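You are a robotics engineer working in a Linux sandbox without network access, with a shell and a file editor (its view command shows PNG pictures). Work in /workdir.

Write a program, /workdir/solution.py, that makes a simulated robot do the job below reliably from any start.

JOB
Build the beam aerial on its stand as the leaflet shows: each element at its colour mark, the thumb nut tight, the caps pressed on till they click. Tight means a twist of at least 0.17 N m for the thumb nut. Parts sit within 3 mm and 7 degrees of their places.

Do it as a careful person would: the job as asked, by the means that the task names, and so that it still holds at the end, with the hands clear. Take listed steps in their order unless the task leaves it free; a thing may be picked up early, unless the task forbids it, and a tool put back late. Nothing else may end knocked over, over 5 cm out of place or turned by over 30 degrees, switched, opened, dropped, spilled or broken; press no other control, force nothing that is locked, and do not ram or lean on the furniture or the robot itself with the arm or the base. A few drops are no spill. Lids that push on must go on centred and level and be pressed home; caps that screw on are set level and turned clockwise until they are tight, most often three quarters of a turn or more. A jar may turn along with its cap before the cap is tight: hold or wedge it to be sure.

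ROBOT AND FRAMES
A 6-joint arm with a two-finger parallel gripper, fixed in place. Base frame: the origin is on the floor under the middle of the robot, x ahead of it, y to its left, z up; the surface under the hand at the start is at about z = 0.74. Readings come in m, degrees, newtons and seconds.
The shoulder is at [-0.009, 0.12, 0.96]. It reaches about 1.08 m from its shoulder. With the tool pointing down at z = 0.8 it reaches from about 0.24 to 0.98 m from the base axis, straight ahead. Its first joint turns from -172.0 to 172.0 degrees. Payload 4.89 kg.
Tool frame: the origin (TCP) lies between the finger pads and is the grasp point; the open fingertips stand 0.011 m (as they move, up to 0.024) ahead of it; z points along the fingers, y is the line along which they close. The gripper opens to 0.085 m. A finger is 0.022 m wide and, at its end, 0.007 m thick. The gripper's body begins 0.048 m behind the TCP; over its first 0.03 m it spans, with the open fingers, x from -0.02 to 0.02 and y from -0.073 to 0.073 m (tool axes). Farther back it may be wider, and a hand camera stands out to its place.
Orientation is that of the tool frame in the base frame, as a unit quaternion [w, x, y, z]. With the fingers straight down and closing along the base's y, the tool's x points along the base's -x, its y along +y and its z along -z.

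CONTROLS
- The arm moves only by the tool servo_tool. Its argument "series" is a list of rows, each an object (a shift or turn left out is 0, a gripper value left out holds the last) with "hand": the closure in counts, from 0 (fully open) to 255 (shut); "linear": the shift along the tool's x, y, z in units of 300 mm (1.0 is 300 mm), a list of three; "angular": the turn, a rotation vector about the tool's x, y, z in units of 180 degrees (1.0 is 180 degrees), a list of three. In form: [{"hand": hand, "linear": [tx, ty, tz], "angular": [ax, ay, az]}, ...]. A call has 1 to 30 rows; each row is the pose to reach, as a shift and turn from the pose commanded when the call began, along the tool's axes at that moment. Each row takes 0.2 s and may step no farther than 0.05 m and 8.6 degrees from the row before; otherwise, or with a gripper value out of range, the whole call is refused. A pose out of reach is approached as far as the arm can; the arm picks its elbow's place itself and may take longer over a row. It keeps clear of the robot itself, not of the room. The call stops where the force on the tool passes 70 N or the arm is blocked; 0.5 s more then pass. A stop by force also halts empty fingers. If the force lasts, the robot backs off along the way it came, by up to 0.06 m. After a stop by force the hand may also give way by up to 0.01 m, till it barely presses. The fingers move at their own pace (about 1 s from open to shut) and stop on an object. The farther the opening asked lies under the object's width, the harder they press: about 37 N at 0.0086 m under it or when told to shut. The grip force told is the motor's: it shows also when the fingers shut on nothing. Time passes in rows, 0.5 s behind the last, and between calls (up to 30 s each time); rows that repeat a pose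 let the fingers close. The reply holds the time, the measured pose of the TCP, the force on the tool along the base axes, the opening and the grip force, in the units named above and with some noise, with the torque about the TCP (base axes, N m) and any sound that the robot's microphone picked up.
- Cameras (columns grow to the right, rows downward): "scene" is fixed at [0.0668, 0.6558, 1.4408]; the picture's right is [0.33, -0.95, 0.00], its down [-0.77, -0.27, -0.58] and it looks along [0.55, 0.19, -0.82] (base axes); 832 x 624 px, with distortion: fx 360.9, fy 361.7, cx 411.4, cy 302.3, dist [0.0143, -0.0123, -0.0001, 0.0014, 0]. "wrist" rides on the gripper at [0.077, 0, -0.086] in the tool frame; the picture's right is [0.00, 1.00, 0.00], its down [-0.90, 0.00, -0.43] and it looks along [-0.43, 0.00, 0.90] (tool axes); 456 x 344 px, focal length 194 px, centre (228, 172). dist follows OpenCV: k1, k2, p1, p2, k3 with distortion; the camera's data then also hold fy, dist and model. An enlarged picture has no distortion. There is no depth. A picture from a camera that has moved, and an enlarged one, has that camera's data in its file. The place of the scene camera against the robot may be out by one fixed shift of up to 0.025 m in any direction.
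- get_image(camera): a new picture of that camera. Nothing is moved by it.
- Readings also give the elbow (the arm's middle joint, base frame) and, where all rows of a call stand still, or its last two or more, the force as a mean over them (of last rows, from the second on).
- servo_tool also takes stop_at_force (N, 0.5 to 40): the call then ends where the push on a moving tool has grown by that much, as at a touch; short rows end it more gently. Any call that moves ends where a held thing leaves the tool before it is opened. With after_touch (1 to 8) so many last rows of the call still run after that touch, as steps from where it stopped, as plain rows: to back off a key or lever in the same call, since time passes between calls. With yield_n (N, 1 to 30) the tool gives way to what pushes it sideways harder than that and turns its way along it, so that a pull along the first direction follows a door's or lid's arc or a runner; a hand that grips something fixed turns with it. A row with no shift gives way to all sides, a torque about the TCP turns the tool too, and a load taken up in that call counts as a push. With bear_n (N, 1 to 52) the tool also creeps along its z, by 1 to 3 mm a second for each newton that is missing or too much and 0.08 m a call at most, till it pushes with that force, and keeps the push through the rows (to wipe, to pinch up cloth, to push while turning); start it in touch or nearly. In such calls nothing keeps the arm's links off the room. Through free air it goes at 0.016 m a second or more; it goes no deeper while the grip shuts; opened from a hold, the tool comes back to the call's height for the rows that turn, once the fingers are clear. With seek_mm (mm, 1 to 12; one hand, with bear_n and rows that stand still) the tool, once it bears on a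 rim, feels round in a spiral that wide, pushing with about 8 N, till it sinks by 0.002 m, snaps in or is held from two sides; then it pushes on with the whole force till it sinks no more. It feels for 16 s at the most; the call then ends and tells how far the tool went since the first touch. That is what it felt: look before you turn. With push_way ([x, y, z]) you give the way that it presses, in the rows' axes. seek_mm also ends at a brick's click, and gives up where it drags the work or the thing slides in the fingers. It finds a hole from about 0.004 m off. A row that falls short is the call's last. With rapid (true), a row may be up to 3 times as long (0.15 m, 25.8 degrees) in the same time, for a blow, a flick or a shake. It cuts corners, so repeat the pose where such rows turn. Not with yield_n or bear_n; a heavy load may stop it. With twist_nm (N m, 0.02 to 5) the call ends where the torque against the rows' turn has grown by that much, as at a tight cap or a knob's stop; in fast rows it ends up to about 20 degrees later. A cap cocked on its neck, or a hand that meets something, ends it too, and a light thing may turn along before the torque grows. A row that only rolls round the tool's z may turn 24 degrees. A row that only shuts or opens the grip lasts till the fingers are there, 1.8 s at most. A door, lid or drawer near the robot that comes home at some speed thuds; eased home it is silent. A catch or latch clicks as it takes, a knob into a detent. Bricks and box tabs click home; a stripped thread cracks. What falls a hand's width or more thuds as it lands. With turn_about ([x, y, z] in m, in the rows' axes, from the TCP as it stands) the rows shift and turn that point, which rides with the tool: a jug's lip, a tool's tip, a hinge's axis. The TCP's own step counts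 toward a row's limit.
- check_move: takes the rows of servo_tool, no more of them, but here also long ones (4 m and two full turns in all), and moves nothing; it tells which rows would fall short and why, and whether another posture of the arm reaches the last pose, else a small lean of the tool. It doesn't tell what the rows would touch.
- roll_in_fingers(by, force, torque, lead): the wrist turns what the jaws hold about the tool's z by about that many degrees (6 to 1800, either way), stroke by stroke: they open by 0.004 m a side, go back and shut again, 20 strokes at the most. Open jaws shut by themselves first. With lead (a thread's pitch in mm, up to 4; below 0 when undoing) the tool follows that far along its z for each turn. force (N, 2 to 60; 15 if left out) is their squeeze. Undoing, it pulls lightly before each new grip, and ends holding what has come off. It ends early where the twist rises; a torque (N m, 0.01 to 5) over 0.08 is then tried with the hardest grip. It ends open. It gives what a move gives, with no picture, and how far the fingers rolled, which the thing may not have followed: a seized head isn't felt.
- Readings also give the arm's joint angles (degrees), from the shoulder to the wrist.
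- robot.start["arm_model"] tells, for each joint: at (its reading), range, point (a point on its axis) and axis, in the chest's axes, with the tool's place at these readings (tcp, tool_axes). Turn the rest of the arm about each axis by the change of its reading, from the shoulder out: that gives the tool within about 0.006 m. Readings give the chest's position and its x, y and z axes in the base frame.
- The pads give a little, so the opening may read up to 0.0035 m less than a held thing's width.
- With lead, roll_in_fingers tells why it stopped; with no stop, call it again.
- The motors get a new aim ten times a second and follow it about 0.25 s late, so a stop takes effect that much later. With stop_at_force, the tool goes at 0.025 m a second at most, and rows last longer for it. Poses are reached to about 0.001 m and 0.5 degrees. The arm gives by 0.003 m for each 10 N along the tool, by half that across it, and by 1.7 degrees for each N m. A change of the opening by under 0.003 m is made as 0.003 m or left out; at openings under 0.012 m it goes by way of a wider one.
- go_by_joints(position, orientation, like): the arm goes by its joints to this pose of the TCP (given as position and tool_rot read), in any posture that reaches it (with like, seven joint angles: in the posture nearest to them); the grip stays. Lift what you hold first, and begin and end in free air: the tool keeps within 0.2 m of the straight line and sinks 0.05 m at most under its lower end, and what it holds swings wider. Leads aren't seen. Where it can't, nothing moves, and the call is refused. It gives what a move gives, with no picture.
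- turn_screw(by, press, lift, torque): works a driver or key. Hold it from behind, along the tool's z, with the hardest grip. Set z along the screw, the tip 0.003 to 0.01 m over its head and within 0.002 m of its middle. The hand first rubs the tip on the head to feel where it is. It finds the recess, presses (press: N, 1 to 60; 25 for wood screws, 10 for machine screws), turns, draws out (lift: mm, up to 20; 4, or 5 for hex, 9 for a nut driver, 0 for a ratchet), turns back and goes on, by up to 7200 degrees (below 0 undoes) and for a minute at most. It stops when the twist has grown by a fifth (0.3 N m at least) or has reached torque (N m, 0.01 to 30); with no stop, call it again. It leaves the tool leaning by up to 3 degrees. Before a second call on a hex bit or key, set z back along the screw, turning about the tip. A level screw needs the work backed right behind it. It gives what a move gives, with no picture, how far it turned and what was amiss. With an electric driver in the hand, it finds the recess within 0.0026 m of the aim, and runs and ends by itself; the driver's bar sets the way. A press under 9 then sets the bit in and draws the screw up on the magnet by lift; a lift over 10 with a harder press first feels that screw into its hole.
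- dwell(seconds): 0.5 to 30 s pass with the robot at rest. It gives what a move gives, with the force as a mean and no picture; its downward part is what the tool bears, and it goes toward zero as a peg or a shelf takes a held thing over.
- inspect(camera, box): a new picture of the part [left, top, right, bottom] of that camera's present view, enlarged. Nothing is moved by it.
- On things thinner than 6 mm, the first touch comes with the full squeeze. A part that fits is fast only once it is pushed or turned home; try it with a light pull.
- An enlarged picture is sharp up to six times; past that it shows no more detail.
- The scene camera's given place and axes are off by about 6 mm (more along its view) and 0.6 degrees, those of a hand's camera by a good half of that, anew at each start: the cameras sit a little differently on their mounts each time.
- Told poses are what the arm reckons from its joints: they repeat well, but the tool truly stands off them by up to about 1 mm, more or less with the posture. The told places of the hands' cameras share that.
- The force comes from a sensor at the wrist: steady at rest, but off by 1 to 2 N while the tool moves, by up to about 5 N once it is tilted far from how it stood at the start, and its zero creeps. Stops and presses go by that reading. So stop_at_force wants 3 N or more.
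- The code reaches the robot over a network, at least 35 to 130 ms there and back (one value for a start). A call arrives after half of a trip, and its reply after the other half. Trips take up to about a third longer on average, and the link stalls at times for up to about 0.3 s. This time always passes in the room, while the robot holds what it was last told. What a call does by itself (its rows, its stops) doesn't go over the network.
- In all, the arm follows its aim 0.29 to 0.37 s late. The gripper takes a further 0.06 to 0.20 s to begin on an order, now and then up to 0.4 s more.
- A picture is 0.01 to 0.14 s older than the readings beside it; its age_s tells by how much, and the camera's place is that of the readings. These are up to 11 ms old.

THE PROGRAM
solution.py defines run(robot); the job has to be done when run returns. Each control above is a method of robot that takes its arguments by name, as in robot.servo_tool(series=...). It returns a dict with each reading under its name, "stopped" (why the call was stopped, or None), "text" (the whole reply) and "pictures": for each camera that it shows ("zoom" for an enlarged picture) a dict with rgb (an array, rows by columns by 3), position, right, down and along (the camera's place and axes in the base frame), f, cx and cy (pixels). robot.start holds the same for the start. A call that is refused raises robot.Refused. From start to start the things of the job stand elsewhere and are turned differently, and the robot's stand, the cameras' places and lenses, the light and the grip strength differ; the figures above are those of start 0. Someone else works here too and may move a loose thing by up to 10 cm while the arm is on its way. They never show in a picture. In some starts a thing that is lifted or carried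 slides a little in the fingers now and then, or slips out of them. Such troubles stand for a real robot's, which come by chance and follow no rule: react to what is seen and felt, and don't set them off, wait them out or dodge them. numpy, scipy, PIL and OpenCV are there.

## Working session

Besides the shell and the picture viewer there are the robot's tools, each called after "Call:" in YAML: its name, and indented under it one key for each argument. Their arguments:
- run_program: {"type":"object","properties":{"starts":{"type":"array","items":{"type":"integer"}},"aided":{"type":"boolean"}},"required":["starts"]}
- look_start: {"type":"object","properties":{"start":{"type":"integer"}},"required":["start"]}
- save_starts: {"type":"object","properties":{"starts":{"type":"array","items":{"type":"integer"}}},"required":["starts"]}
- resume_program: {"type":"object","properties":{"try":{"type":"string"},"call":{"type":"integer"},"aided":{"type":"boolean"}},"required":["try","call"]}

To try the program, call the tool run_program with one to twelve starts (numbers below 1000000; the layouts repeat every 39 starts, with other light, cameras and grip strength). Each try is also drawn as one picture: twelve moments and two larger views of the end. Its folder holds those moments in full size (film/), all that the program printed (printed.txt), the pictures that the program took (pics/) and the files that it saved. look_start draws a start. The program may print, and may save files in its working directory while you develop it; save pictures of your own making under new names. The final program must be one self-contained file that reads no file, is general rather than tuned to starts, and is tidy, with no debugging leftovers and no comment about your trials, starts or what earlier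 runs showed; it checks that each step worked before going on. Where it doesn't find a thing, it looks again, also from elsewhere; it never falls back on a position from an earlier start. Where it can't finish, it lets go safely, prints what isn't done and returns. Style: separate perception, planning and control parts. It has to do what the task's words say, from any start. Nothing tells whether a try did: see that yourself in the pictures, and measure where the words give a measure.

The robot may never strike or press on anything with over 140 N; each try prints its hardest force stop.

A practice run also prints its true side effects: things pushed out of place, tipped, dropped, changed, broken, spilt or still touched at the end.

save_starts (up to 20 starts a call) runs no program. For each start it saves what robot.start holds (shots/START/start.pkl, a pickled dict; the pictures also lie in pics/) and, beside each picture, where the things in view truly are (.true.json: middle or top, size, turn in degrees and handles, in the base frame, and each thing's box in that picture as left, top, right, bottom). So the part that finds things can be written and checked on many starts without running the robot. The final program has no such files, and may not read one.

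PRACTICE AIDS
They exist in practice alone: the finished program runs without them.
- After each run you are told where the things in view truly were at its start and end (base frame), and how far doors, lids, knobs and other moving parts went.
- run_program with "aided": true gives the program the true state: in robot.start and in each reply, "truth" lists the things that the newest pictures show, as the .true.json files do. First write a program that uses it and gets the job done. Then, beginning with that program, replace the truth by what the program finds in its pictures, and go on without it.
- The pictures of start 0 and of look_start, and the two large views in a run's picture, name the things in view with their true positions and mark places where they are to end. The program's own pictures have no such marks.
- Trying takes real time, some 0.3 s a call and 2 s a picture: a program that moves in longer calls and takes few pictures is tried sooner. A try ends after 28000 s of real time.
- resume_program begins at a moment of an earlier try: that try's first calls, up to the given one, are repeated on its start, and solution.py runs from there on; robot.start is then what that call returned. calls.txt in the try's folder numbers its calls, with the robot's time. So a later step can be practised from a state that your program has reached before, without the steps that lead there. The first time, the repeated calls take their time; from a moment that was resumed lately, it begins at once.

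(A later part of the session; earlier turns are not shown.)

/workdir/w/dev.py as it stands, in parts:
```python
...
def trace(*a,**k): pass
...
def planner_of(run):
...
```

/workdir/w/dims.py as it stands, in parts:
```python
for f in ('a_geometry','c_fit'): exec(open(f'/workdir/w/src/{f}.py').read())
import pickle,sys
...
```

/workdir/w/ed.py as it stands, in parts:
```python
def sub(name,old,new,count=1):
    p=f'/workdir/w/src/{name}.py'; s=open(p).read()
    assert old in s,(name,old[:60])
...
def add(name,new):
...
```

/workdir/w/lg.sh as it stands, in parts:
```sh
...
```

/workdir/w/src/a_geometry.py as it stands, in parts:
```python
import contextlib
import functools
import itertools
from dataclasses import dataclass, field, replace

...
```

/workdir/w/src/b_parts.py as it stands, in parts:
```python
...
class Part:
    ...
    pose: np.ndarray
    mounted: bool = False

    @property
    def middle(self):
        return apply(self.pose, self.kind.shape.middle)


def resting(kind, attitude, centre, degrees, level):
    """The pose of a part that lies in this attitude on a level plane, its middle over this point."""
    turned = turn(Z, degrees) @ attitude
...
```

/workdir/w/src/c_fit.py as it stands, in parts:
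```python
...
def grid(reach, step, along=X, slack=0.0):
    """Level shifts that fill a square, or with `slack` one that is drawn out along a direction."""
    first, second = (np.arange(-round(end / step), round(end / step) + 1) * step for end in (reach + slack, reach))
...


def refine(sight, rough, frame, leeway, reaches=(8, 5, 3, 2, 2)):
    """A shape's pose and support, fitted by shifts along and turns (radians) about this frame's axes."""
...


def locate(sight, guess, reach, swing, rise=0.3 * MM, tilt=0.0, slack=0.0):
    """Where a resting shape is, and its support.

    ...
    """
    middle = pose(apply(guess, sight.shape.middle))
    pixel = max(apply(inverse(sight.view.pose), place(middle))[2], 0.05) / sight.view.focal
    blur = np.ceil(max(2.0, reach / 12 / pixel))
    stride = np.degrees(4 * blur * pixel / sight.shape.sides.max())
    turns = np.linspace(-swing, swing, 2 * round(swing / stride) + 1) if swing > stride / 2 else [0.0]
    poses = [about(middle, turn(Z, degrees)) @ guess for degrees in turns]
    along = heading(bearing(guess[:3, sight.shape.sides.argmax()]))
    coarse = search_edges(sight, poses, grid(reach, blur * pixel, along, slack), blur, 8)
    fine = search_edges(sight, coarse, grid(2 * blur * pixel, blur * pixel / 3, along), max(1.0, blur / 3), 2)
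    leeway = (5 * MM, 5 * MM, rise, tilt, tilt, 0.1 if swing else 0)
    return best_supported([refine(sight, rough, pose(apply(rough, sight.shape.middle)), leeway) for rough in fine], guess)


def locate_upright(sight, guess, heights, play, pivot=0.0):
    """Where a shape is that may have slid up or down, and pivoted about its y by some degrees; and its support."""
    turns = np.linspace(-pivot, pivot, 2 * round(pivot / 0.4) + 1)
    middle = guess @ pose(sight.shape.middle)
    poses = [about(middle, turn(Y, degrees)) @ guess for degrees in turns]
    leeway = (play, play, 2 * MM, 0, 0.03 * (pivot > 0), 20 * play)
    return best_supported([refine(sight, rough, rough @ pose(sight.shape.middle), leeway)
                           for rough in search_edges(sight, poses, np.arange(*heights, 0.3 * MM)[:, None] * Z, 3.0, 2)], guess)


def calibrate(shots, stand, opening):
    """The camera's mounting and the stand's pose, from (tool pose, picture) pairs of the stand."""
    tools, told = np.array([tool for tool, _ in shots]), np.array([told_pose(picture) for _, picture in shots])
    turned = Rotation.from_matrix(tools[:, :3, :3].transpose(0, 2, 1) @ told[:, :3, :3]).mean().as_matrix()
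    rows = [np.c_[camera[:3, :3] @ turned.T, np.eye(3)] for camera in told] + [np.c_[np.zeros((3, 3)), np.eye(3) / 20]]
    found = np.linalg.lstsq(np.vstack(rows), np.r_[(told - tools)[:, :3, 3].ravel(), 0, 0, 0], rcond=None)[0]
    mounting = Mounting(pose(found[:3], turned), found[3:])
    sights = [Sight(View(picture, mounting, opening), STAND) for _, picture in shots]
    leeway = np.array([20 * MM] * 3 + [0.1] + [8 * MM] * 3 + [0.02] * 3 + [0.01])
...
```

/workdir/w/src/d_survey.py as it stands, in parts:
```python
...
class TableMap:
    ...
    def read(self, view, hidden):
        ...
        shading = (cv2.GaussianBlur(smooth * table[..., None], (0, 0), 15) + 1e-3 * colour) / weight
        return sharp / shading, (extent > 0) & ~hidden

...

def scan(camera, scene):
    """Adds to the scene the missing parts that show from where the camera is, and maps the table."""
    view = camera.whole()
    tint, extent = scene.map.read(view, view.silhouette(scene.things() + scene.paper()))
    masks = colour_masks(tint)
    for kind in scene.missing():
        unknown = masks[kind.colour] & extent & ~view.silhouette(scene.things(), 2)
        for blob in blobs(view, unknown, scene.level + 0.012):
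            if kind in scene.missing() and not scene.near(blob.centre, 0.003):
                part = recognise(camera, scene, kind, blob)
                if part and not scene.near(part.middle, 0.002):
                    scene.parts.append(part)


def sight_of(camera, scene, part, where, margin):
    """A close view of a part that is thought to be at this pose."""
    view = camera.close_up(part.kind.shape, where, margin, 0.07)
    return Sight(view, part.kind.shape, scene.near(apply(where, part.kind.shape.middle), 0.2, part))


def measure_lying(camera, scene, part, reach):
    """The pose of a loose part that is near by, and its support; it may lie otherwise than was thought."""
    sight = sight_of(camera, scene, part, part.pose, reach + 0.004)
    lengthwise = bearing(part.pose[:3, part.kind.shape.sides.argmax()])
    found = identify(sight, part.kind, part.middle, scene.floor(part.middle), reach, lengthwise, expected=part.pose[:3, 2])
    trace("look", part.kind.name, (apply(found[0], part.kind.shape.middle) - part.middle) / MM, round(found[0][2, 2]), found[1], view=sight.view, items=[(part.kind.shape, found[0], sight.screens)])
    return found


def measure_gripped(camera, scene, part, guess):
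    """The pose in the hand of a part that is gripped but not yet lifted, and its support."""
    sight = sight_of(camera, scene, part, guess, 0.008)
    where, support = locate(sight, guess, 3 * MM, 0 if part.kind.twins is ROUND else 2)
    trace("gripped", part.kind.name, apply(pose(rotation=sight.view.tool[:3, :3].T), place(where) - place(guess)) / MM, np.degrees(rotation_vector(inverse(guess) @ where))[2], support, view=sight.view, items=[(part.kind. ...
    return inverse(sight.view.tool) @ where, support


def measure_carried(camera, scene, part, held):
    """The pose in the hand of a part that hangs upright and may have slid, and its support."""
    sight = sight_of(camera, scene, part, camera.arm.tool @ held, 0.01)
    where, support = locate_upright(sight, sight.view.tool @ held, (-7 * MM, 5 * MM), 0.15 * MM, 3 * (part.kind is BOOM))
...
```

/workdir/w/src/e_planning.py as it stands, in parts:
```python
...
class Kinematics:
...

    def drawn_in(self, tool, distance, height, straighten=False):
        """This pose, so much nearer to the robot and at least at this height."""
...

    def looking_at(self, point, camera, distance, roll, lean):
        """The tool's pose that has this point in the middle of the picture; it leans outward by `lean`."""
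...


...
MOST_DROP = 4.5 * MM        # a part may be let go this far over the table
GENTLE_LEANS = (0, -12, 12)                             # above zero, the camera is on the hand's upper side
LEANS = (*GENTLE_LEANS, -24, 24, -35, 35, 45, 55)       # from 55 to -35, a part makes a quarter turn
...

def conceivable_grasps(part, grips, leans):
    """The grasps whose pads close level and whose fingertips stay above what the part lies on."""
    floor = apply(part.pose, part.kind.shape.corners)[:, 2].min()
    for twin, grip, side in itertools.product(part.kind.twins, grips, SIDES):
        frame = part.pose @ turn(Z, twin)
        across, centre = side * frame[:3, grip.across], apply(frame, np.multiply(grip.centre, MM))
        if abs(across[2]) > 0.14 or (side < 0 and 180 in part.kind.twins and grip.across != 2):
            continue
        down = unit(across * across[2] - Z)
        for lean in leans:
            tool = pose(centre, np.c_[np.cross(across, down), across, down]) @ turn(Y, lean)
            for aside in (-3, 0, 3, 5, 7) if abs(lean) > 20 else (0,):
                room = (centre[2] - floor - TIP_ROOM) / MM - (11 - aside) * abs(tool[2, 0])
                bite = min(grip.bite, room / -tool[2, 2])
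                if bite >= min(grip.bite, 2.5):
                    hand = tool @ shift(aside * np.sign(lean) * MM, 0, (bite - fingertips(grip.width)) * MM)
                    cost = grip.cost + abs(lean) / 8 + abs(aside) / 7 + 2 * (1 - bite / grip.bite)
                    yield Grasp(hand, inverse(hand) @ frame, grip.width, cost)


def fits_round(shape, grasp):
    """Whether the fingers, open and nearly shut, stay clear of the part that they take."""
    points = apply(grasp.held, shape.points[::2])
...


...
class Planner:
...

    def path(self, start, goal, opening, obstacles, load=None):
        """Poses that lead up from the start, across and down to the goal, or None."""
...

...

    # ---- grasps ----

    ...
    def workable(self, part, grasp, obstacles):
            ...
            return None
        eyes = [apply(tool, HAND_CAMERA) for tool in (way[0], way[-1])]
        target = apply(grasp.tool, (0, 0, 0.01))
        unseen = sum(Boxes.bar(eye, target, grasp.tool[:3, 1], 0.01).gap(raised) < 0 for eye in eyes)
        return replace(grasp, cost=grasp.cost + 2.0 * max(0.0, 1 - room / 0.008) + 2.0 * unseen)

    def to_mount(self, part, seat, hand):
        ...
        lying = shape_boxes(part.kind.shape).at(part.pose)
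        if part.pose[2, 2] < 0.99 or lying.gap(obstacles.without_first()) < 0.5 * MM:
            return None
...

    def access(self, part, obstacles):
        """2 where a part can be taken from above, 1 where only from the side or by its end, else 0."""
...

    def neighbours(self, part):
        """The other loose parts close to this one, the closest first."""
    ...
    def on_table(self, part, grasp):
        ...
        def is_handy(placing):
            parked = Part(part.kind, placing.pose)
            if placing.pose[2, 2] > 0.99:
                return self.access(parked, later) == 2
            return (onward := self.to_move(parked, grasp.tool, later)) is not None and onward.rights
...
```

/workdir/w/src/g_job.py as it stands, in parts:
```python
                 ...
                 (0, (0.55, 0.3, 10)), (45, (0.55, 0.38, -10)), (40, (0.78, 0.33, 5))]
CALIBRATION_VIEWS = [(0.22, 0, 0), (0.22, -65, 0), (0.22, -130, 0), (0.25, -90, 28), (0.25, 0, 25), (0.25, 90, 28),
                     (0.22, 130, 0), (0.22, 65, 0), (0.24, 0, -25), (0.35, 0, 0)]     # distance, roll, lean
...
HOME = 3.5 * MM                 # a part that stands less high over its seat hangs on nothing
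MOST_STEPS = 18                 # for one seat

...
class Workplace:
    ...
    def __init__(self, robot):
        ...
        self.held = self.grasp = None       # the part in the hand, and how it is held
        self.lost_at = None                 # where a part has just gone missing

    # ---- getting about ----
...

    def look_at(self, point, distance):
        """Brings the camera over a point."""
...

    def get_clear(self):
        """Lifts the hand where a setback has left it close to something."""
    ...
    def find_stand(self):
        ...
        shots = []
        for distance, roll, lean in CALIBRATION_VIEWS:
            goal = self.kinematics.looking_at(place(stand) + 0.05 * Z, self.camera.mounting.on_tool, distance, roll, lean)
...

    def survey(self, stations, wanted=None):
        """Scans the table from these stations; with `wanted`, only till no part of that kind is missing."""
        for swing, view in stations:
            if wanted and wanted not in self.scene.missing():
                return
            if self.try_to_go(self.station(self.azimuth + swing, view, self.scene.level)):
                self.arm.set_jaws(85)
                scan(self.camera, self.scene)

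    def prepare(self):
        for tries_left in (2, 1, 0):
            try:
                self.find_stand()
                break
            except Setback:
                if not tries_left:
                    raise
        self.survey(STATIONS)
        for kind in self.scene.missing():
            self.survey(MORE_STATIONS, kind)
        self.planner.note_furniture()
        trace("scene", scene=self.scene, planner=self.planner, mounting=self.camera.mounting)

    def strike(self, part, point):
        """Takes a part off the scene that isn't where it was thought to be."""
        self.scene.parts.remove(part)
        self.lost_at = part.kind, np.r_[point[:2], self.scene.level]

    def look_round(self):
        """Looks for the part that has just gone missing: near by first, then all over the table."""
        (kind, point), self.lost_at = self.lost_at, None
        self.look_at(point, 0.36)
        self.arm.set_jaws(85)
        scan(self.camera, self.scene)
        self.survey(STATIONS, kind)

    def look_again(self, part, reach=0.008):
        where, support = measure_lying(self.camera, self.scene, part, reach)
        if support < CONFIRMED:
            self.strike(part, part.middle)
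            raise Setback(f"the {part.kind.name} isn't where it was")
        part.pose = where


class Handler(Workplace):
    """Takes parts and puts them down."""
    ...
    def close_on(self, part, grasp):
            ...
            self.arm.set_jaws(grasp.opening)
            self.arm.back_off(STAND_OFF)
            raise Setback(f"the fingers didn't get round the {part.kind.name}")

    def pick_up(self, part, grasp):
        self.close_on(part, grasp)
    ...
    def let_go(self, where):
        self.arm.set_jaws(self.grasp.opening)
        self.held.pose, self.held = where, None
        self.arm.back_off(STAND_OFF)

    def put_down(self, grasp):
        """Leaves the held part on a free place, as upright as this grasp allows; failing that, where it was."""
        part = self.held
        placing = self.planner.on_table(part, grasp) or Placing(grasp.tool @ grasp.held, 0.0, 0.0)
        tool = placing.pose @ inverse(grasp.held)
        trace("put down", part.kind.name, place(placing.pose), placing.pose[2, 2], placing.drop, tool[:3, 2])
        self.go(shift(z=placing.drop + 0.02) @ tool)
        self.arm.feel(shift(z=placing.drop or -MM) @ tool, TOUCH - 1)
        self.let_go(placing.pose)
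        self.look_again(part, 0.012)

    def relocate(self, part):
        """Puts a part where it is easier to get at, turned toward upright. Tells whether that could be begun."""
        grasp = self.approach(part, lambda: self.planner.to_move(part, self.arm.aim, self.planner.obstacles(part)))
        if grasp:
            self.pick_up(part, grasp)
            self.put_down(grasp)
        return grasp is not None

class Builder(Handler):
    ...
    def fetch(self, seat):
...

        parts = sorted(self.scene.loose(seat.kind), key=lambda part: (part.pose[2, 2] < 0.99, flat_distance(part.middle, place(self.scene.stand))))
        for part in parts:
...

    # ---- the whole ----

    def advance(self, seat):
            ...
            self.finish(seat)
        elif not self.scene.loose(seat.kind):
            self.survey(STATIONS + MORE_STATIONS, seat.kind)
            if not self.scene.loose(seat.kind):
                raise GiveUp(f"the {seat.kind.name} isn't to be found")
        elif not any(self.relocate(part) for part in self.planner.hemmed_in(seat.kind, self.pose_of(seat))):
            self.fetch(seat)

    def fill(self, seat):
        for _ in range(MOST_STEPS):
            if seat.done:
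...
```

```bash
cd /workdir; sh w/lg.sh 018_start6 | awk '/purple/ && !f && /grasp/ {f=1} f' | head -40; echo ------; sh w/lg.sh 018_start26 | awk '/^scene/ {f=1} f' | head -50; echo -----;  sh w/lg.sh 018_start12 | grep -B8 -m1 'SETBACK red'; echo ----; sh w/lg.sh 018_start25 | grep -B8 -m1 'SETBACK green'; tail -qn1 runs/018*/log.txt
```

```text
------
scene missing [] n=17
grasp green element 14 1.53 False False [ 0. -0. -1.] 27.51
look green element [ 1.03 -0.04 -0.00] 1 0.94 <t024>
gripped green element [-0.11 0.46 0.02 ] 0.29 0.87 <t025>
put down green element [0.77 0.23 0.73 ] 1.00 0.00 [ 0. -0. -1.]
look green element [-0.13 -0.21 0.00] 1 0.92 <t026>
grasp boom 20 2.19 True False [-0. -0. -1.] -71.44
look boom [1.07 0.20 0.04] 1 0.89 <t027>
gripped boom [ 0.04 -0.15 -0.02] 0.08 0.87 <t028>
SETBACK boom the part slipped out of the fingers
recognise boom [0.57 0.63 0.74 ] 0 0.26 <t029>
recognise boom [0.53 0.62 0.73 ] 1 0.34 <t030>
recognise boom [0.50 0.62 0.73 ] 1 0.46 <t031>
recognise boom [0.38 1.09 0.73 ] 1 0.40 <t032>
recognise boom [0.66 0.63 0.73 ] 1 0.26 <t033>
recognise boom [0.49 0.63 0.73 ] 1 0.36 <t034>
recognise boom [0.72 0.60 0.74 ] 0 0.57 <t035>
grasp saddle 31 6.63 False False [ 0.40 0.02 -0.91] 19.47
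look saddle [ 0.42 -0.54 0.00] 1 0.90 <t036>
gripped saddle [-0.38 0.27 0.13] -0.35 0.88 <t037>
put down saddle [0.92 0.32 0.73 ] 1.00 0.00 [ 0.31 0.26 -0.91]
look saddle [-0.54 -0.11 0.00] 1 0.92 <t038>
GIVE UP the boom lies where the hand can't get at it
real 239s cpu 82s calls 136
-----
carried saddle [-0.01 -0.01 -0.00 ] [-0. -0. -0.01] 0.72 <t061>
seat [ 0.63 0.03 -0.10] -0.05 0.58 <t062>
down saddle on pin 5 0.00 [ 0.18 0.16 -0.02] [-0.4 -0.2 4.4]
on pin saddle [0.13 0.20 0.35] 0.07 0.86 <t063>
grasp green element 14 1.55 False False [-0. 0. -1.] 33.99
look green element [-0.17 -0.37 0.00] 1 0.89 <t064>
gripped green element [ 0.35 -0.34 -0.00] 0.18 0.81 <t065>
put down green element [0.65 0.35 0.73] 1.00 0.00 [ 0. -0. -1.]
SETBACK red element on pin 1 there is no clear way
----
carried gold element [-0.00 -0.00 0.04] [ 0. -0. 0.02] 0.88 <t069>
seat [-0.25 -0.25 -0.13] 0.05 0.83 <t070>
down gold element on pin 2 5.00 [0.19 0.09 4.97] [-0.6 0.8 0.5]
on pin gold element [ 0.09 0.04 -0.13] 0.32 0.91 <t071>
grasp green element 7.50 7.80 False False [-0.19 -0.06 -0.97] 23.46
look green element [0.64 0.02 0.01] 1 0.98 <t072>
gripped green element [ 0.09 -0.05 0.00] 1.16 0.80 <t073>
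put down green element [0.35 0.66 0.73] 1.00 0.00 [ 0.18 0.10 -0.97]
SETBACK green element on pin 3 there is no clear way
real 427s cpu 102s calls 247
real 429s cpu 90s calls 271
real 239s cpu 82s calls 136
real 560s cpu 94s calls 449
real 639s cpu 128s calls 480
real 624s cpu 117s calls 490
```

View /workdir/runs/018_start26/film.png

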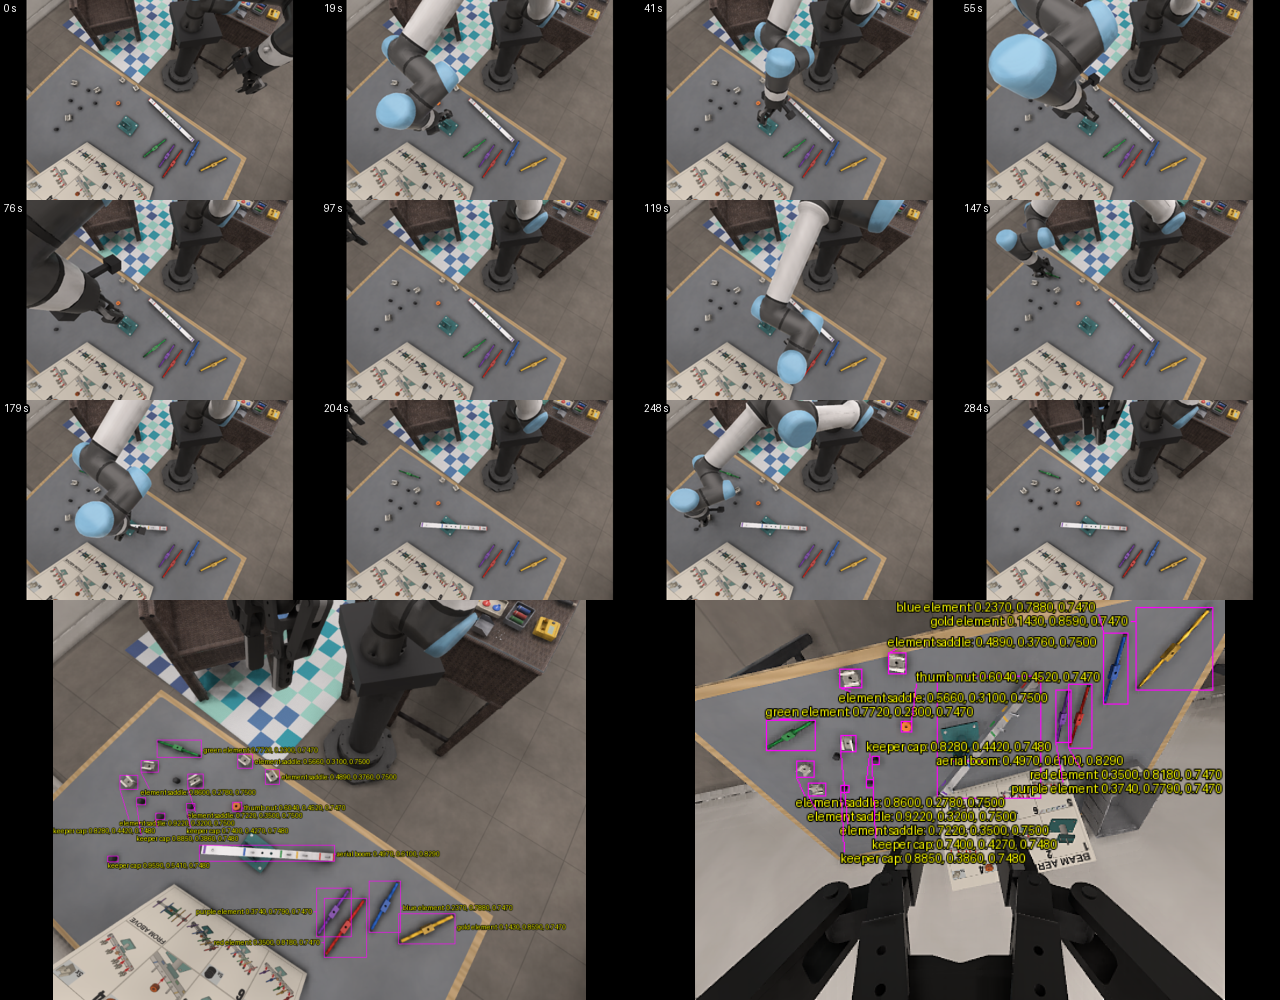

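```bash
cd /workdir; sh w/lg.sh 018_start6 | grep -n -m1 'SETBACK purple'; sh w/lg.sh 018_start6 | grep -B3 -A22 -m1 'SETBACK purple'; sh w/lg.sh 018_start6 | sed -n '/^scene/q;p' | grep cap; grep -h 'left the tool' runs/0*/log.txt | cut -c1-150 | head -20
```

```text
132:SETBACK purple element on pin 5 there is no clear way
grasp cap 17 6.39 False False [-0.14 -0.14 -0.97] 165.04
look cap [-0.73 0.24 0.00] 1 0.85 <t094>
grasp cap 17 8.13 False False [-0.40 -0. -0.91] -156.46
SETBACK purple element on pin 5 there is no clear way
grasp cap 17 8.16 False False [-0.39 0.10 -0.91] -143.66
SETBACK purple element on pin 5 there is no clear way
grasp cap 17 8.94 False False [-0.18 -0.10 -0.97] -1.15
look cap [ 0. 0. -0.01] 1 0.00 <t095>
SETBACK purple element on pin 5 the cap isn't where it was
recognise cap [0.68 0.49 0.73] 1 0.74 <t096>
grasp cap 17 6.31 False False [-0.14 -0.14 -0.97] 165.10
look cap [-0.50 -0.68 0.01] 1 0.91 <t097>
grasp cap 17 8.98 False False [-0.18 -0.10 -0.97] -1.16
look cap [ 0. 0. -0.01] 1 0.00 <t098>
SETBACK purple element on pin 5 the cap isn't where it was
recognise cap [0.51 1.13 0.74] 0 0.26 <t099>
recognise cap [0.68 0.49 0.73] 1 0.79 <t100>
grasp cap 17 6.35 False False [-0.14 -0.14 -0.97] 165.11
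look cap [-0.25 -0.60 0.01] 1 0.90 <t101>
grasp cap 17 8.97 False False [-0.18 -0.10 -0.97] -1.15
look cap [ 0. 0. -0.01] 1 0.00 <t102>
SETBACK purple element on pin 5 the cap isn't where it was
recognise cap [0.44 1.13 0.74] 0 0.36 <t103>
recognise cap [0.68 0.49 0.73] 1 0.79 <t104>
grasp cap 17 6.29 False False [-0.14 -0.14 -0.97] 165.15
look cap [ 0.01 -1.30 0.01] 1 0.94 <t105>
recognise cap [0.78 0.41 0.73] 1 0.82 <t015>
recognise cap [0.79 0.50 0.73] 1 0.84 <t016>
recognise cap [0.84 0.43 0.73] 1 0.87 <t017>
recognise cap [0.68 0.49 0.73] 1 0.71 <t018>
recognise cap [0.45 0.53 0.73] 1 1.00 <t019>
recognise cap [0.44 0.57 0.73] 1 1.00 <t020>
recognise cap [0.58 0.36 0.74] 0 0.60 <t021>
recognise cap [0.43 0.64 0.73] 1 1.00 <t022>
recognise cap [0.47 0.43 0.73] 1 1.00 <t023>
recognise cap [0.85 0.49 0.73] 1 0.80 <t024>
   #74 t=106.8 servo_tool 13 {} h= p=[0.3862, 0.4706, 0.8992] f=[-0.3, 0.5, -0.3] tq=[-0.08, -0.09, 0.01] op=0.0 g=27.1 heard: thud | stopped in row 5
<run_path>.Setback: the arm was stopped on its way: stopped in row 5: the held thing left the tool; the commanded pose is now the measured one
   #113 t=173.4 servo_tool 3 {} h= p=[0.3925, 0.5509, 0.853] f=[-0.6, -4.5, 4.8] tq=[-0.05, -0.13, 0.06] op=0.0236 g=32.4 stopped in row 3: the held t
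   #76 t=107.5 servo_tool 13 {} h= p=[0.3854, 0.4689, 0.8999] f=[0.0, 0.3, 0.3] tq=[-0.08, -0.02, 0.01] op=0.0 g=28.5 stopped in row 5: the held thing
SETBACK the arm was stopped on its way: stopped in row 5: the held thing left the tool; the commanded pose is now the measured one
   #306 t=629.1 servo_tool 24 {} h= p=[0.608, 0.3701, 0.8914] f=[-0.8, -0.2, 0.7] tq=[0.05, -0.12, 0.02] op=0.0 g=29.3 heard: thud | stopped in row 10
SETBACK the arm was stopped on its way: stopped in row 10: the held thing left the tool; the commanded pose is now the measured one
   #378 t=754.6 servo_tool 15 {} h= p=[0.5061, 0.5219, 0.9247] f=[2.0, -0.1, 0.4] tq=[0.02, 0.28, -0.03] op=0.0 g=23.2 heard: thud | stopped in row 7:
SETBACK the arm was stopped on its way: stopped in row 7: the held thing left the tool; the commanded pose is now the measured one
   #94 t=178.5 servo_tool 30 {} h= p=[0.529, 0.6001, 0.8966] f=[-0.9, -0.2, -0.2] tq=[0.03, -0.13, 0.0] op=0.0 g=33.5 stopped in row 29: the held thin
```

```bash
cd /workdir; python - <<'E'
import cv2,numpy as np
ims=[cv2.imread(f'runs/018_start{s}/film.png')[600:] for s in (12,25)]
cv2.imwrite('w/v.png',np.vstack(ims))
E
```

```text
(no output)
```

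View /workdir/w/v.png

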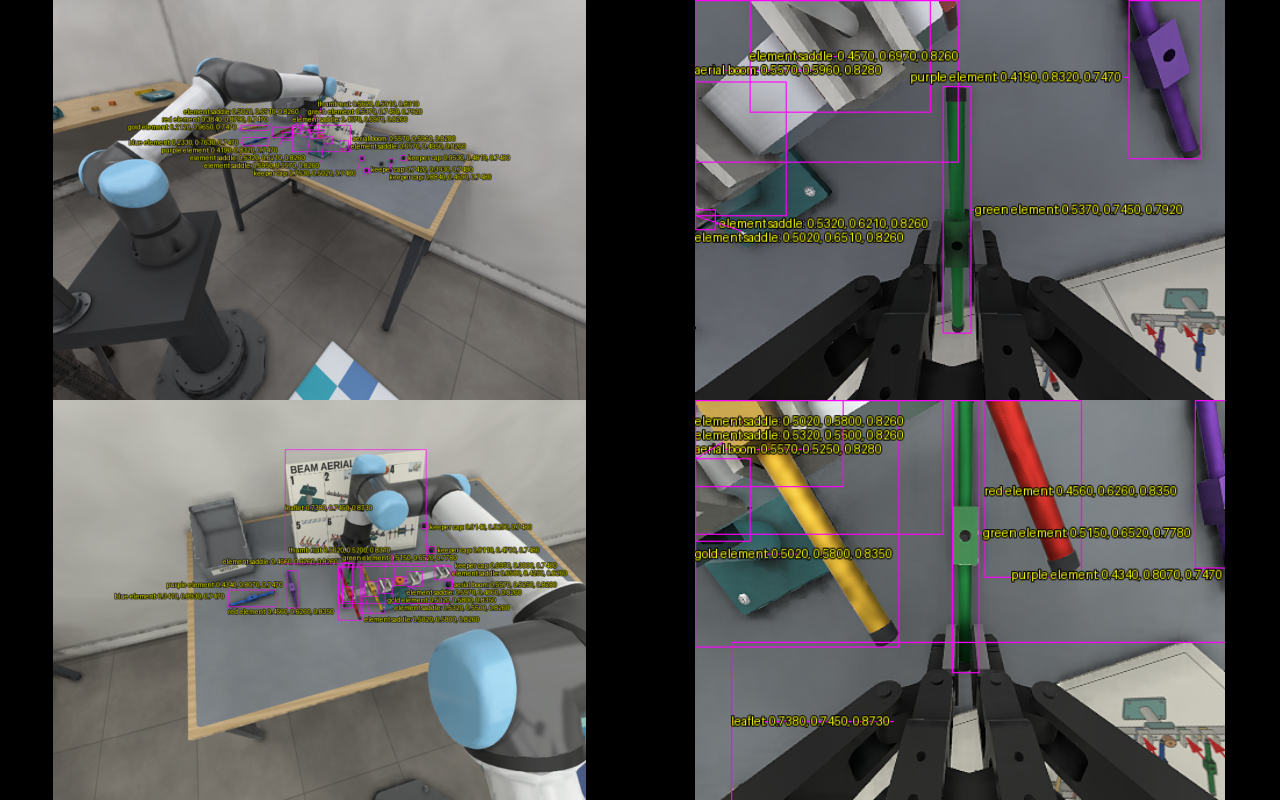

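```bash
cd /workdir; python - <<'E'
exec(open('/workdir/w/ed.py').read())
sub('a_geometry','import functools\n','import functools\nimport heapq\n')

# ---- planning: escape search ----
span('e_planning','    def path(self, start','    # ---- grasps ----','''    def way_up(self, start, height, room):
        """Poses that lead from the start up to this height, round whatever is overhead; or None.

        `room` gives the clearance of a pose. Where that is small, the poses lie closer together.
        """
        least = np.clip(room(start) - 2 * MM, -5 * MM, 3 * MM)
        queue, visited = [(0.0, 0.0, ((0, 0, 0),))], {}
        while queue and len(visited) < 2500:
            _, cost, cells = heapq.heappop(queue)
            if cells[-1] in visited:
                continue
            tool = pose(np.multiply(cells[-1], LATTICE)) @ start
            visited[cells[-1]] = tool, (gap := room(tool))
            if gap < least:
                continue
            if tool[2, 3] > height - LATTICE / 2:
                return [visited[cell][0] for k, cell in enumerate(cells)
                        if k % 3 == 0 or cell == cells[-1] or visited[cell][1] < 0.015]
            for move in itertools.product((0, 1, -1), (0, 1, -1), (0, 1)):
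                cell = tuple(np.add(cells[-1], move))
                further = cost + np.linalg.norm(move) + 4 * max(0.0, 1 - gap / 0.01)
                heapq.heappush(queue, (further - 3 * cell[2], further, (*cells, cell)))
        return None

    def path(self, start, goal, opening, obstacles, load=None):
        """Poses that lead up from the start, across and down to the goal, or None."""
        arm = self.kinematics
        room = functools.partial(self.clearance, opening=opening, obstacles=obstacles, load=load)
        if room(goal) < 0.002:
            return None
        for rise in (0, 0.03, 0.07, 0.12, 0.2, 0.3):
            height = max(start[2, 3], goal[2, 3]) + rise
            if not ((up := self.way_up(start, height, room)) and (down := self.way_up(goal, height, room))):
                return None
            for straighten, distance in itertools.product((False, True), (0, 0.1, 0.2)):
                stops = [up[-1], *(arm.drawn_in(end[-1], distance, straighten) for end in (up, down)), down[-1]]
                across = [step for first, second in zip(stops, stops[1:]) if not np.allclose(first, second, atol=1e-4)
                          for step in arm.between(first, second)]
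                if all(room(step) >= 0.01 for step in across):
                    return [*up[1:], *across, *down[-2::-1]] or [goal]
        return None

''')
span('e_planning','    def drawn_in','    def looking_at','''    def drawn_in(self, tool, distance, straighten):
        """This pose, so much nearer to the robot."""
        radius, azimuth, height, roll, *lean = self.coordinates(tool)
        return self.from_coordinates([radius - distance, azimuth, height, roll, *np.multiply(lean, not straighten)])

''')
sub('e_planning','''GENTLE_LEANS = (0''','''LATTICE = 0.01              # the step of the search for a way out of a tight place
OVER_ALL = 0.16             # at this height over the table, hand and load are above the aerial
GENTLE_LEANS = (0''')
sub('e_planning','''        eyes = [apply(tool, HAND_CAMERA)''','''        way_out = self.way_up(way[-1], self.scene.level + OVER_ALL,
                              functools.partial(self.clearance, opening=grasp.opening, obstacles=obstacles, load=load))
        if way_out is None:
            return None
        detour = flat_distance(place(way_out[0]), place(way_out[-1]))
        eyes = [apply(tool, HAND_CAMERA)''')
sub('e_planning','''2.0 * max(0.0, 1 - room / 0.008) + 2.0 * unseen)''','''2.0 * max(0.0, 1 - room / 0.008) + 2.0 * unseen + detour / 0.02)''')

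# ---- tilted grasps ----
span('e_planning','def conceivable_grasps','def fits_round','''def conceivable_grasps(part, grips, leans):
    """The grasps whose fingertips stay above the part's lowest point; on the table, the pads close level."""
    floor = apply(part.pose, part.kind.shape.corners)[:, 2].min()
    for twin, grip, side in itertools.product(part.kind.twins, grips, SIDES):
        frame = part.pose @ turn(Z, twin)
        across, centre = side * frame[:3, grip.across], apply(frame, np.multiply(grip.centre, MM))
        slant = abs(across[2])
        if slant > (0.72 if part.perched else 0.14) or (side < 0 and 180 in part.kind.twins and grip.across != 2):
            continue
        down = unit(across * across[2] - Z)
        for lean in leans:
            tool = pose(centre, np.c_[np.cross(across, down), across, down]) @ turn(Y, lean)
            for aside in (-3, 0, 3, 5, 7) if abs(lean) > 20 else (0,):
                room = (centre[2] - floor - TIP_ROOM) / MM - (11 - aside) * abs(tool[2, 0])
                bite = min(grip.bite, room / -tool[2, 2])
                if bite >= min(grip.bite, 2.5):
                    hand = tool @ shift(aside * np.sign(lean) * MM, 0, (bite - fingertips(grip.width)) * MM)
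                    cost = grip.cost + abs(lean) / 8 + abs(aside) / 7 + 2 * (1 - bite / grip.bite) + 8 * slant
                    yield Grasp(hand, inverse(hand) @ frame, grip.width, cost)


''')
sub('e_planning','if part.pose[2, 2] < 0.99 or lying.gap','if not part.is_upright or lying.gap')
sub('b_parts','''    mounted: bool = False

''','''    mounted: bool = False
    perched: bool = False       # it lies on or against something, not flat on the table
    parked: bool = False        # it has been put where it is out of the way

    @property
    def is_upright(self):
        return self.pose[2, 2] > 0.99 and not self.perched

''')
span('e_planning','    def access(self','    def neighbours','''    def effort(self, part, obstacles):
        """The cost of taking a part from above."""
        grasp = cheapest(conceivable_grasps(part, part.kind.grips, GENTLE_LEANS),
                         lambda grasp: self.workable(part, replace(grasp, cost=grasp.cost + self.strain(grasp.tool)), obstacles))
        return grasp.cost if grasp else np.inf

    def gets_hemmed_in(self, part, coming):
        """Whether these (shape, pose) pairs, once they are there, make a loose part harder to get at."""
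        if not any(shape.distance(apply(inverse(where), part.middle)) < 0.14 for shape, where in coming):
            return False
        return not part.is_upright or self.effort(part, self.obstacles(part, coming)) > self.effort(part, self.obstacles(part)) + 1.5

''')
sub('e_planning','''            if placing.pose[2, 2] > 0.99:
                return self.access(parked, later) == 2''','''            if parked.is_upright:
                return self.effort(parked, later) < 5''')
E
grep -n "access\|hemmed\|drawn_in" w/src/*.py
```

```text
w/src/e_planning.py:129:    def drawn_in(self, tool, distance, straighten):
w/src/e_planning.py:301:                stops = [up[-1], *(arm.drawn_in(end[-1], distance, straighten) for end in (up, down)), down[-1]]
w/src/e_planning.py:381:    def gets_hemmed_in(self, part, coming):
w/src/g_job.py:399:        elif not any(self.relocate(part) for part in self.planner.hemmed_in(seat.kind, self.pose_of(seat))):
```

```bash
cd /workdir; python - <<'E'
exec(open('/workdir/w/ed.py').read())
span('c_fit','def refine','def locate(','''def refine(sights, rough, leeway, frame=None, reaches=(8, 5, 3, 2, 2)):
    """A shape's pose and support, fitted by shifts along and turns (radians) about the axes of a frame.

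    The frame stands at the shape's middle; if none is given, its axes are those of the base.
    """
    frame = pose(apply(rough, sights[0].shape.middle), None if frame is None else frame[:3, :3])
    to_frames, in_frame = [inverse(sight.view.pose) @ frame for sight in sights], inverse(frame) @ rough
    values, support = fit_edges(sights, lambda trial: [to_frame @ screw(trial) @ in_frame for to_frame in to_frames],
                                np.zeros(6), np.maximum(leeway, 1e-6), reaches)
    return frame @ screw(values) @ in_frame, float(np.mean(support))


def coarseness(sight, point, span):
    """The blur (pixels) and the step (metres) of a search that takes in so much (metres) at a time, near this point."""
    pixel = max(apply(inverse(sight.view.pose), point)[2], 0.05) / sight.view.focal
    blur = np.ceil(max(2.0, span / pixel))
    return blur, blur * pixel


''')
span('c_fit','    middle = pose(apply(guess, sight.shape.middle))\n    pixel','def locate_upright','''    middle = pose(apply(guess, sight.shape.middle))
    blur, step = coarseness(sight, place(middle), reach / 12)
    stride = np.degrees(4 * step / sight.shape.sides.max())
    turns = np.linspace(-swing, swing, 2 * round(swing / stride) + 1) if swing > stride / 2 else [0.0]
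    poses = [about(middle, turn(Z, degrees)) @ guess for degrees in turns]
    along = heading(bearing(guess[:3, sight.shape.sides.argmax()]))
    coarse = search_edges(sight, poses, grid(reach, step, along, slack), blur, 8)
    fine = search_edges(sight, coarse, grid(2 * step, step / 3, along), max(1.0, blur / 3), 2)
    leeway = (5 * MM, 5 * MM, rise, tilt, tilt, 0.1 if swing else 0)
    return best_supported([refine([sight], rough, leeway) for rough in fine], guess)


def locate_freely(sights, poses, slack=0.0):
    """Where a shape is that lies anyhow, and its support in several views.

    It is within a centimetre of one of these poses, lengthwise by `slack` more.
    """
    first, shape = sights[0], sights[0].shape
    blur, step = coarseness(first, apply(poses[0], shape.middle), 1.2 * MM)
    along = unit(poses[0][:3, shape.sides.argmax()]) if slack else X
    leeway = (4 * MM,) * 3 + (0.15,) * 3
    fits = []
    for rough in search_edges(first, poses, grid(0.008, step, along, slack), blur, 16):
        rough, _ = refine([first], rough, leeway, reaches=(3 * blur, 2 * blur, 8, 5, 3))
        depths = np.arange(-0.02, 0.02, step / 2)[:, None] * unit(apply(rough, shape.middle) - first.view.eye)
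        fits += [refine(sights, better, leeway, reaches=(12, 8, 8, 5, 3, 2, 2))
                 for better in search_edges(sights[1], [rough], depths, blur)]
    return best_supported(fits, poses[0])


''')
sub('c_fit','''[refine(sight, rough, rough @ pose(sight.shape.middle), leeway)
''','''[refine([sight], rough, leeway, rough)
''')
sub('c_fit','''    """Level shifts that fill a square, or with `slack` one that is drawn out along a direction."""''','''    """Shifts that fill a level square, or with `slack` one that is drawn out along a direction."""''')

sub('d_survey','return sharp / shading, (extent > 0) & ~hidden','return sharp / shading, extent > 0')
span('d_survey','def scan(','def sight_of','''def scan(camera, scene):
    """Adds to the scene the missing parts that lie on the table in view, and maps the table.

    Gives the view, its colour masks and the table's extent in it.
    """
    view = camera.whole()
    hidden = view.silhouette(scene.things() + scene.paper())
    tint, extent = scene.map.read(view, hidden)
    masks = colour_masks(tint)
    for kind in scene.missing():
        unknown = masks[kind.colour] & extent & ~hidden & ~view.silhouette(scene.things(), 2)
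        for blob in blobs(view, unknown, scene.level + 0.012):
            if kind in scene.missing() and not scene.near(blob.centre, 0.003):
                part = recognise(camera, scene, kind, blob)
                if part and not scene.near(part.middle, 0.002):
                    scene.parts.append(part)
    return view, masks, extent


@dataclass
class Lump:
    """A piece of space that several views show in one colour."""
    centre: np.ndarray
    along: np.ndarray
    length: float
    votes: float


def lumps(scene, kind, scans, cell=0.004):
    """The lumps over the table that may be parts of this kind and aren't in the scene, the likeliest first."""
    top, halves = scene.map.top()
    lines = [np.arange(-half - 0.03, half + 0.03, cell) for half in halves] + [np.arange(0.006, 0.15, cell)]
    cells = apply(top, np.stack(np.meshgrid(*lines, indexing="ij"), axis=-1))
    alike = [(part.kind.shape, part.pose) for part in scene.parts if part.kind.colour == kind.colour]
    votes = np.zeros(cells.shape[:3], np.float32)
    for view, masks, extent in scans:
        extent = ndimage.binary_dilation(extent, iterations=8) & ~view.silhouette(scene.paper() + alike, 1)
        vote = np.where(ndimage.binary_dilation(masks[kind.colour]), 1.0, -1.5 * ~view.silhouette(scene.things(), 1))
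        votes += sample((vote * extent).astype(np.float32), view.project(cells))
    labels, _ = ndimage.label(ndimage.binary_dilation(votes > 1.7, iterations=2))
    found = []
    for label, box in enumerate(ndimage.find_objects(labels), 1):
        own = np.where(labels[box] == label, votes[box], 0.0)
        points = cells[box][own > max(1.7, own.max() - 2)]
        along = np.linalg.eigh(np.atleast_2d(np.cov(points.T, bias=True)))[1][:, -1]
        places = (points - points.mean(axis=0)) @ along
        found.append(Lump(points.mean(axis=0) + along * (places.max() + places.min()) / 2, along,
                          np.ptp(places) + cell, own.max() * len(points) ** 0.2))
    size = kind.shape.sides.max()
    return sorted((lump for lump in found if 0.3 * size < lump.length < 1.3 * size + 0.02), key=lambda lump: -lump.votes)


def ways_to_lie(kind, lump):
    """Poses, about 17 degrees apart, in which a part would fill this lump."""
    if kind.is_long:
        axis = np.eye(3)[kind.shape.sides.argmax()]
        turns = [pose(rotation=Rotation.align_vectors([side * lump.along], [axis])[0].as_matrix()) @ turn(axis, roll)
                 for side in SIDES[:3 - len(kind.twins)] for roll in range(0, 360, 15)]
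        turns = [turned for turned in turns if turned[2, 2] > -0.5]
    else:
        turns = [turn(Z, 137.5 * k) @ turn(Y, np.degrees(np.arccos(height))) @ turn(Z, spin)
                 for k, height in enumerate(np.linspace(-1, 1, 150))
                 for spin in ((0,) if kind.twins is ROUND else range(0, 180, 18))]
    return [pose(lump.centre) @ turned @ pose(-kind.shape.middle) for turned in turns]


def view_of_lump(camera, kind, lump):
    size = kind.shape.sides.max()
    ends = lump.centre + np.outer(SIDES, lump.along) * max(size - lump.length / 2, lump.length / 2) * kind.is_long
    return camera.view_of(ends, 0.02 if kind.is_long else 0.015 + size / 2)


def recognise_perched(scene, kind, lump, views):
    """The part of this kind that these views show in a lump, or None."""
    sights = [Sight(view, kind.shape, scene.near(lump.centre, 0.25)) for view in views]
    slack = kind.is_long * (abs(kind.shape.sides.max() - lump.length) / 2 + MM)
    where, support = locate_freely(sights, ways_to_lie(kind, lump), slack)
    part = Part(kind, where, perched=True)
    shown = np.mean([sight.share_in_sight(where) for sight in sights])
    for sight in sights: trace("perched", kind.name, part.middle, lump.centre, where[2, :3], support, shown, view=sight.view, items=[(kind.shape, where, sight.screens)])
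    return part if support > BORNE_OUT and shown > 0.5 and not scene.near(part.middle, 0.0) else None


''')
span('d_survey','def measure_lying','def measure_gripped','''def measure_lying(camera, scene, part, reach):
    """The pose of a loose part that is near by, and its support; None for that where the place is hidden."""
    sight = sight_of(camera, scene, part, part.pose, reach + 0.004)
    if sight.share_in_sight(part.pose) < 0.15:
        return part.pose, None
    if part.perched:
        found = locate(sight, part.pose, reach / 2, 2, 0.7 * MM, 0.02)
    else:
        lengthwise = bearing(part.pose[:3, part.kind.shape.sides.argmax()])
        found = identify(sight, part.kind, part.middle, scene.floor(part.middle), reach, lengthwise, expected=part.pose[:3, 2])
    trace("look", part.kind.name, (apply(found[0], part.kind.shape.middle) - part.middle) / MM, round(found[0][2, 2]), found[1], view=sight.view, items=[(part.kind.shape, found[0], sight.screens)])
    return found


''')

span('g_job','    def look_at(self','    def get_clear','''    def viewpoints(self, point, distance, ways):
        """Brings the camera before a point, in turn in each of these (roll, lean) ways that has room."""
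        for roll, lean in ways:
            if self.try_to_go(self.kinematics.looking_at(point, self.camera.mounting.on_tool, distance, roll, lean)):
                yield roll

    def look_at(self, point, distance):
        if next(self.viewpoints(point, distance, ((0, 0), (0, 20), (90, 0), (-90, 0), (0, 40))), None) is None:
            raise Setback("there is no place to look from")

''')
span('g_job','    def survey(self','    def prepare','''    def survey(self, stations, wanted=None):
        """Scans the table from these stations; with `wanted`, only till no part of that kind is missing."""
        for swing, view in stations:
            if wanted and wanted not in self.scene.missing():
                return
            if self.try_to_go(self.station(self.azimuth + swing, view, self.scene.level)):
                self.scan()

    def scan(self):
        self.arm.set_jaws(85)
        self.scans.append(scan(self.camera, self.scene))

    def hunt(self, kind):
        """Looks closely, from several sides, at what the last scans show of a part that lies on something."""
        for lump in lumps(self.scene, kind, self.scans)[:4] if kind in self.scene.missing() else ():
            trace("lump", kind.name, lump.centre, lump.along, lump.length, lump.votes)
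            distance = 0.2 + kind.shape.sides.max() / 3
            views = [view_of_lump(self.camera, kind, lump)
                     for _ in itertools.islice(self.viewpoints(lump.centre, distance, SIDE_VIEWS), 3)]
            if len(views) > 1 and (part := recognise_perched(self.scene, kind, lump, views)):
                self.scene.parts.append(part)
                return

    def search(self, kind, stations):
        self.survey(stations, kind)
        self.hunt(kind)

''')
span('g_job','        self.survey(STATIONS)\n        for kind','        trace("scene"','''        self.survey(STATIONS)
        for kind in self.scene.missing():
            self.survey(MORE_STATIONS, kind)
        self.planner.note_furniture()
''')
span('g_job','    def strike(self','class Handler','''    def strike(self, part, point):
        """Takes a part off the scene that isn't where it was thought to be."""
        self.scene.parts.remove(part)
        self.lost_at, self.scans = (part.kind, np.r_[point[:2], self.scene.level]), []

    def look_round(self):
        """Looks for the part that has just gone missing: near by first, then all over the table."""
        (kind, point), self.lost_at = self.lost_at, None
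        self.look_at(point, 0.36)
        self.scan()
        self.search(kind, STATIONS)

    def look_again(self, part, reach=0.008):
        where, support = measure_lying(self.camera, self.scene, part, reach)
        if support is not None and support < CONFIRMED:
            self.strike(part, part.middle)
            raise Setback(f"the {part.kind.name} isn't where it was")
        part.pose = where


''')
sub('g_job','''        self.lost_at = None                 # where a part has just gone missing
''','''        self.lost_at = None                 # the kind of part that has just gone missing, and where
        self.scans = []                     # what the camera has seen of the table since then
''')
sub('g_job','''CALIBRATION_VIEWS''','''SIDE_VIEWS = [(0, 0), (-90, 0), (90, 0), (0, -25), (0, 25), (-90, 28), (90, 28), (0, 45)]      # roll, lean
CALIBRATION_VIEWS''',2)
s=open('/workdir/w/src/g_job.py').read()
s=s.replace('''in SIDE_VIEWS = [(0, 0), (-90, 0), (90, 0), (0, -25), (0, 25), (-90, 28), (90, 28), (0, 45)]      # roll, lean
CALIBRATION_VIEWS''','in CALIBRATION_VIEWS')
open('/workdir/w/src/g_job.py','w').write(s)
sub('g_job','''            self.arm.back_off(STAND_OFF)
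            raise Setback(f"the fingers didn't get round''','''            self.arm.back_off(STAND_OFF)
            if not part.mounted:
                self.strike(part, part.middle)
            raise Setback(f"the fingers didn't get round''')
sub('g_job','''        self.held.pose, self.held = where, None
''','''        self.held.pose, self.held.perched, self.held = where, False, None
''')
span('g_job','    def put_down(self','    def relocate','''    def put_down(self, grasp):
        """Leaves the held part on a free place, as upright as this grasp allows; failing that, where it was."""
        part = self.held
        for placing in filter(None, (self.planner.on_table(part, grasp), Placing(grasp.tool @ grasp.held, 0.0, 0.0))):
            tool = placing.pose @ inverse(grasp.held)
            trace("put down", part.kind.name, place(placing.pose), placing.pose[2, 2], placing.drop, tool[:3, 2])
            part.parked = not is_close(tool, grasp.tool, MM, 1)
            if self.try_to_go(shift(z=placing.drop + 0.02) @ tool if part.parked else tool @ shift(z=-STAND_OFF)):
                break
        else:
            raise Setback("there is no clear way")
        if not part.parked:
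            self.planner.failed_grasps.append(grasp.tool)
        self.arm.feel(shift(z=placing.drop or -MM) @ tool, TOUCH - 1)
        self.let_go(placing.pose)
        self.look_again(part, 0.012)

''')
sub('g_job','key=lambda part: (part.pose[2, 2] < 0.99, flat','key=lambda part: (not part.is_upright, flat')
span('g_job','        elif not self.scene.loose(seat.kind):','    def fill','''        elif not self.scene.loose(seat.kind):
            self.scans = []
            self.search(seat.kind, STATIONS + MORE_STATIONS)
            if not self.scene.loose(seat.kind):
                raise GiveUp(f"the {seat.kind.name} isn't to be found")
        elif not (seat.kind.is_long and any(self.relocate(part) for part in self.in_the_way())):
            self.fetch(seat)

''')
sub('g_job','''    # ---- the whole ----
''','''    def in_the_way(self):
        """The loose parts that would be hard to get at, by the time that they are needed, where they lie now."""
        seats = [seat for seat in self.seats if not seat.done]
        for part in self.scene.loose():
            last = max((index for index, seat in enumerate(seats) if seat.kind is part.kind), default=0)
            coming = [(seat.kind.shape, self.pose_of(seat)) for seat in seats[:last]]
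            if not part.parked and self.planner.gets_hemmed_in(part, coming):
                yield part

    # ---- the whole ----
''')
sub('g_job','MOST_STEPS = 18 ','MOST_STEPS = 25 ')
E
grep -n "SIDE_VIEWS\|CALIBRATION_VIEWS" w/src/g_job.py
cat > w/t23.py <<'E'
exec(open('/workdir/w/dev.py').read())
for run in sys.argv[1:]:
    pl=planner_of(run); sc=pl.scene; b=Builder.__new__(Builder); b.planner,b.scene=pl,sc
    b.seats=[Seat(BOOM, 0, BOOM_SEAT), Seat(NUT, 0, BOOM_TOP), *(Seat(SADDLE, pin, SADDLE_SEAT) for pin in PINS),*(Seat(kind, pin, ELEMENT_SEAT) for pin, kind in zip(PINS, ELEMENTS.values())),*(Seat(CAP, pin, CAP_SEAT) for pin in PINS)]
    t=time.time(); L=list(b.in_the_way()); print(run,f'{time.time()-t:.1f}s',[(p.kind.name,(apply(inverse(sc.stand),p.middle)[:2]*1000).round().tolist()) for p in L])
    hand=pl.kinematics.tool(np.array([.4,.4,1.0]),-Z,0)
    for p in L:
        t=time.time(); g=pl.to_move(p,hand,pl.obstacles(p)); q=g and pl.on_table(p,g)
        print('   ',p.kind.name,g and round(g.cost,1),q and (apply(inverse(sc.stand),place(q.pose))[:2]*1000).round(),f'{time.time()-t:.1f}s')
        if q: p.pose=q.pose
E
python w/t23.py 018_start6 018_start12 018_start25 018_start7 018_start39 018_start26
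```

```text
13:SIDE_VIEWS = [(0, 0), (-90, 0), (90, 0), (0, -25), (0, 25), (-90, 28), (90, 28), (0, 45)]      # roll, lean
14:CALIBRATION_VIEWS = [(0.22, 0, 0), (0.22, -65, 0), (0.22, -130, 0), (0.25, -90, 28), (0.25, 0, 25), (0.25, 90, 28),
117:        for distance, roll, lean in CALIBRATION_VIEWS:
157:                     for _ in itertools.islice(self.viewpoints(lump.centre, distance, SIDE_VIEWS), 3)]
018_start6 3.6s [('green element', [-179.0, 92.0]), ('cap', [155.0, 24.0])]
    green element 2.0 [-276. -106.] 0.2s
    cap 0.5 [ 361. -106.] 0.7s
018_start12 2.7s [('green element', [-167.0, 5.0]), ('saddle', [97.0, 10.0])]
    green element 1.6 [-424.  -84.] 0.4s
    saddle 1.7 [424. -86.] 0.3s
018_start25 1.9s [('green element', [-132.0, 51.0]), ('saddle', [98.0, -52.0]), ('cap', [193.0, -5.0])]
    green element 1.5 [-255.  -42.] 0.2s
    saddle 1.3 [ 233. -107.] 0.2s
    cap 0.5 [297. -85.] 0.6s
018_start7 0.8s [('green element', [-148.0, -19.0]), ('saddle', [167.0, 1.0])]
    green element 0.2 [-424.  -84.] 0.5s
    saddle 0.3 [ 233. -106.] 0.2s
018_start39 2.2s [('green element', [-195.0, 38.0]), ('cap', [138.0, 92.0])]
    green element 1.6 [-424.  -85.] 0.3s
    cap 0.5 [106. 148.] 0.3s
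018_start26 2.0s [('green element', [-194.0, 5.0])]
    green element 0.9 [ 403. -106.] 0.4s
```

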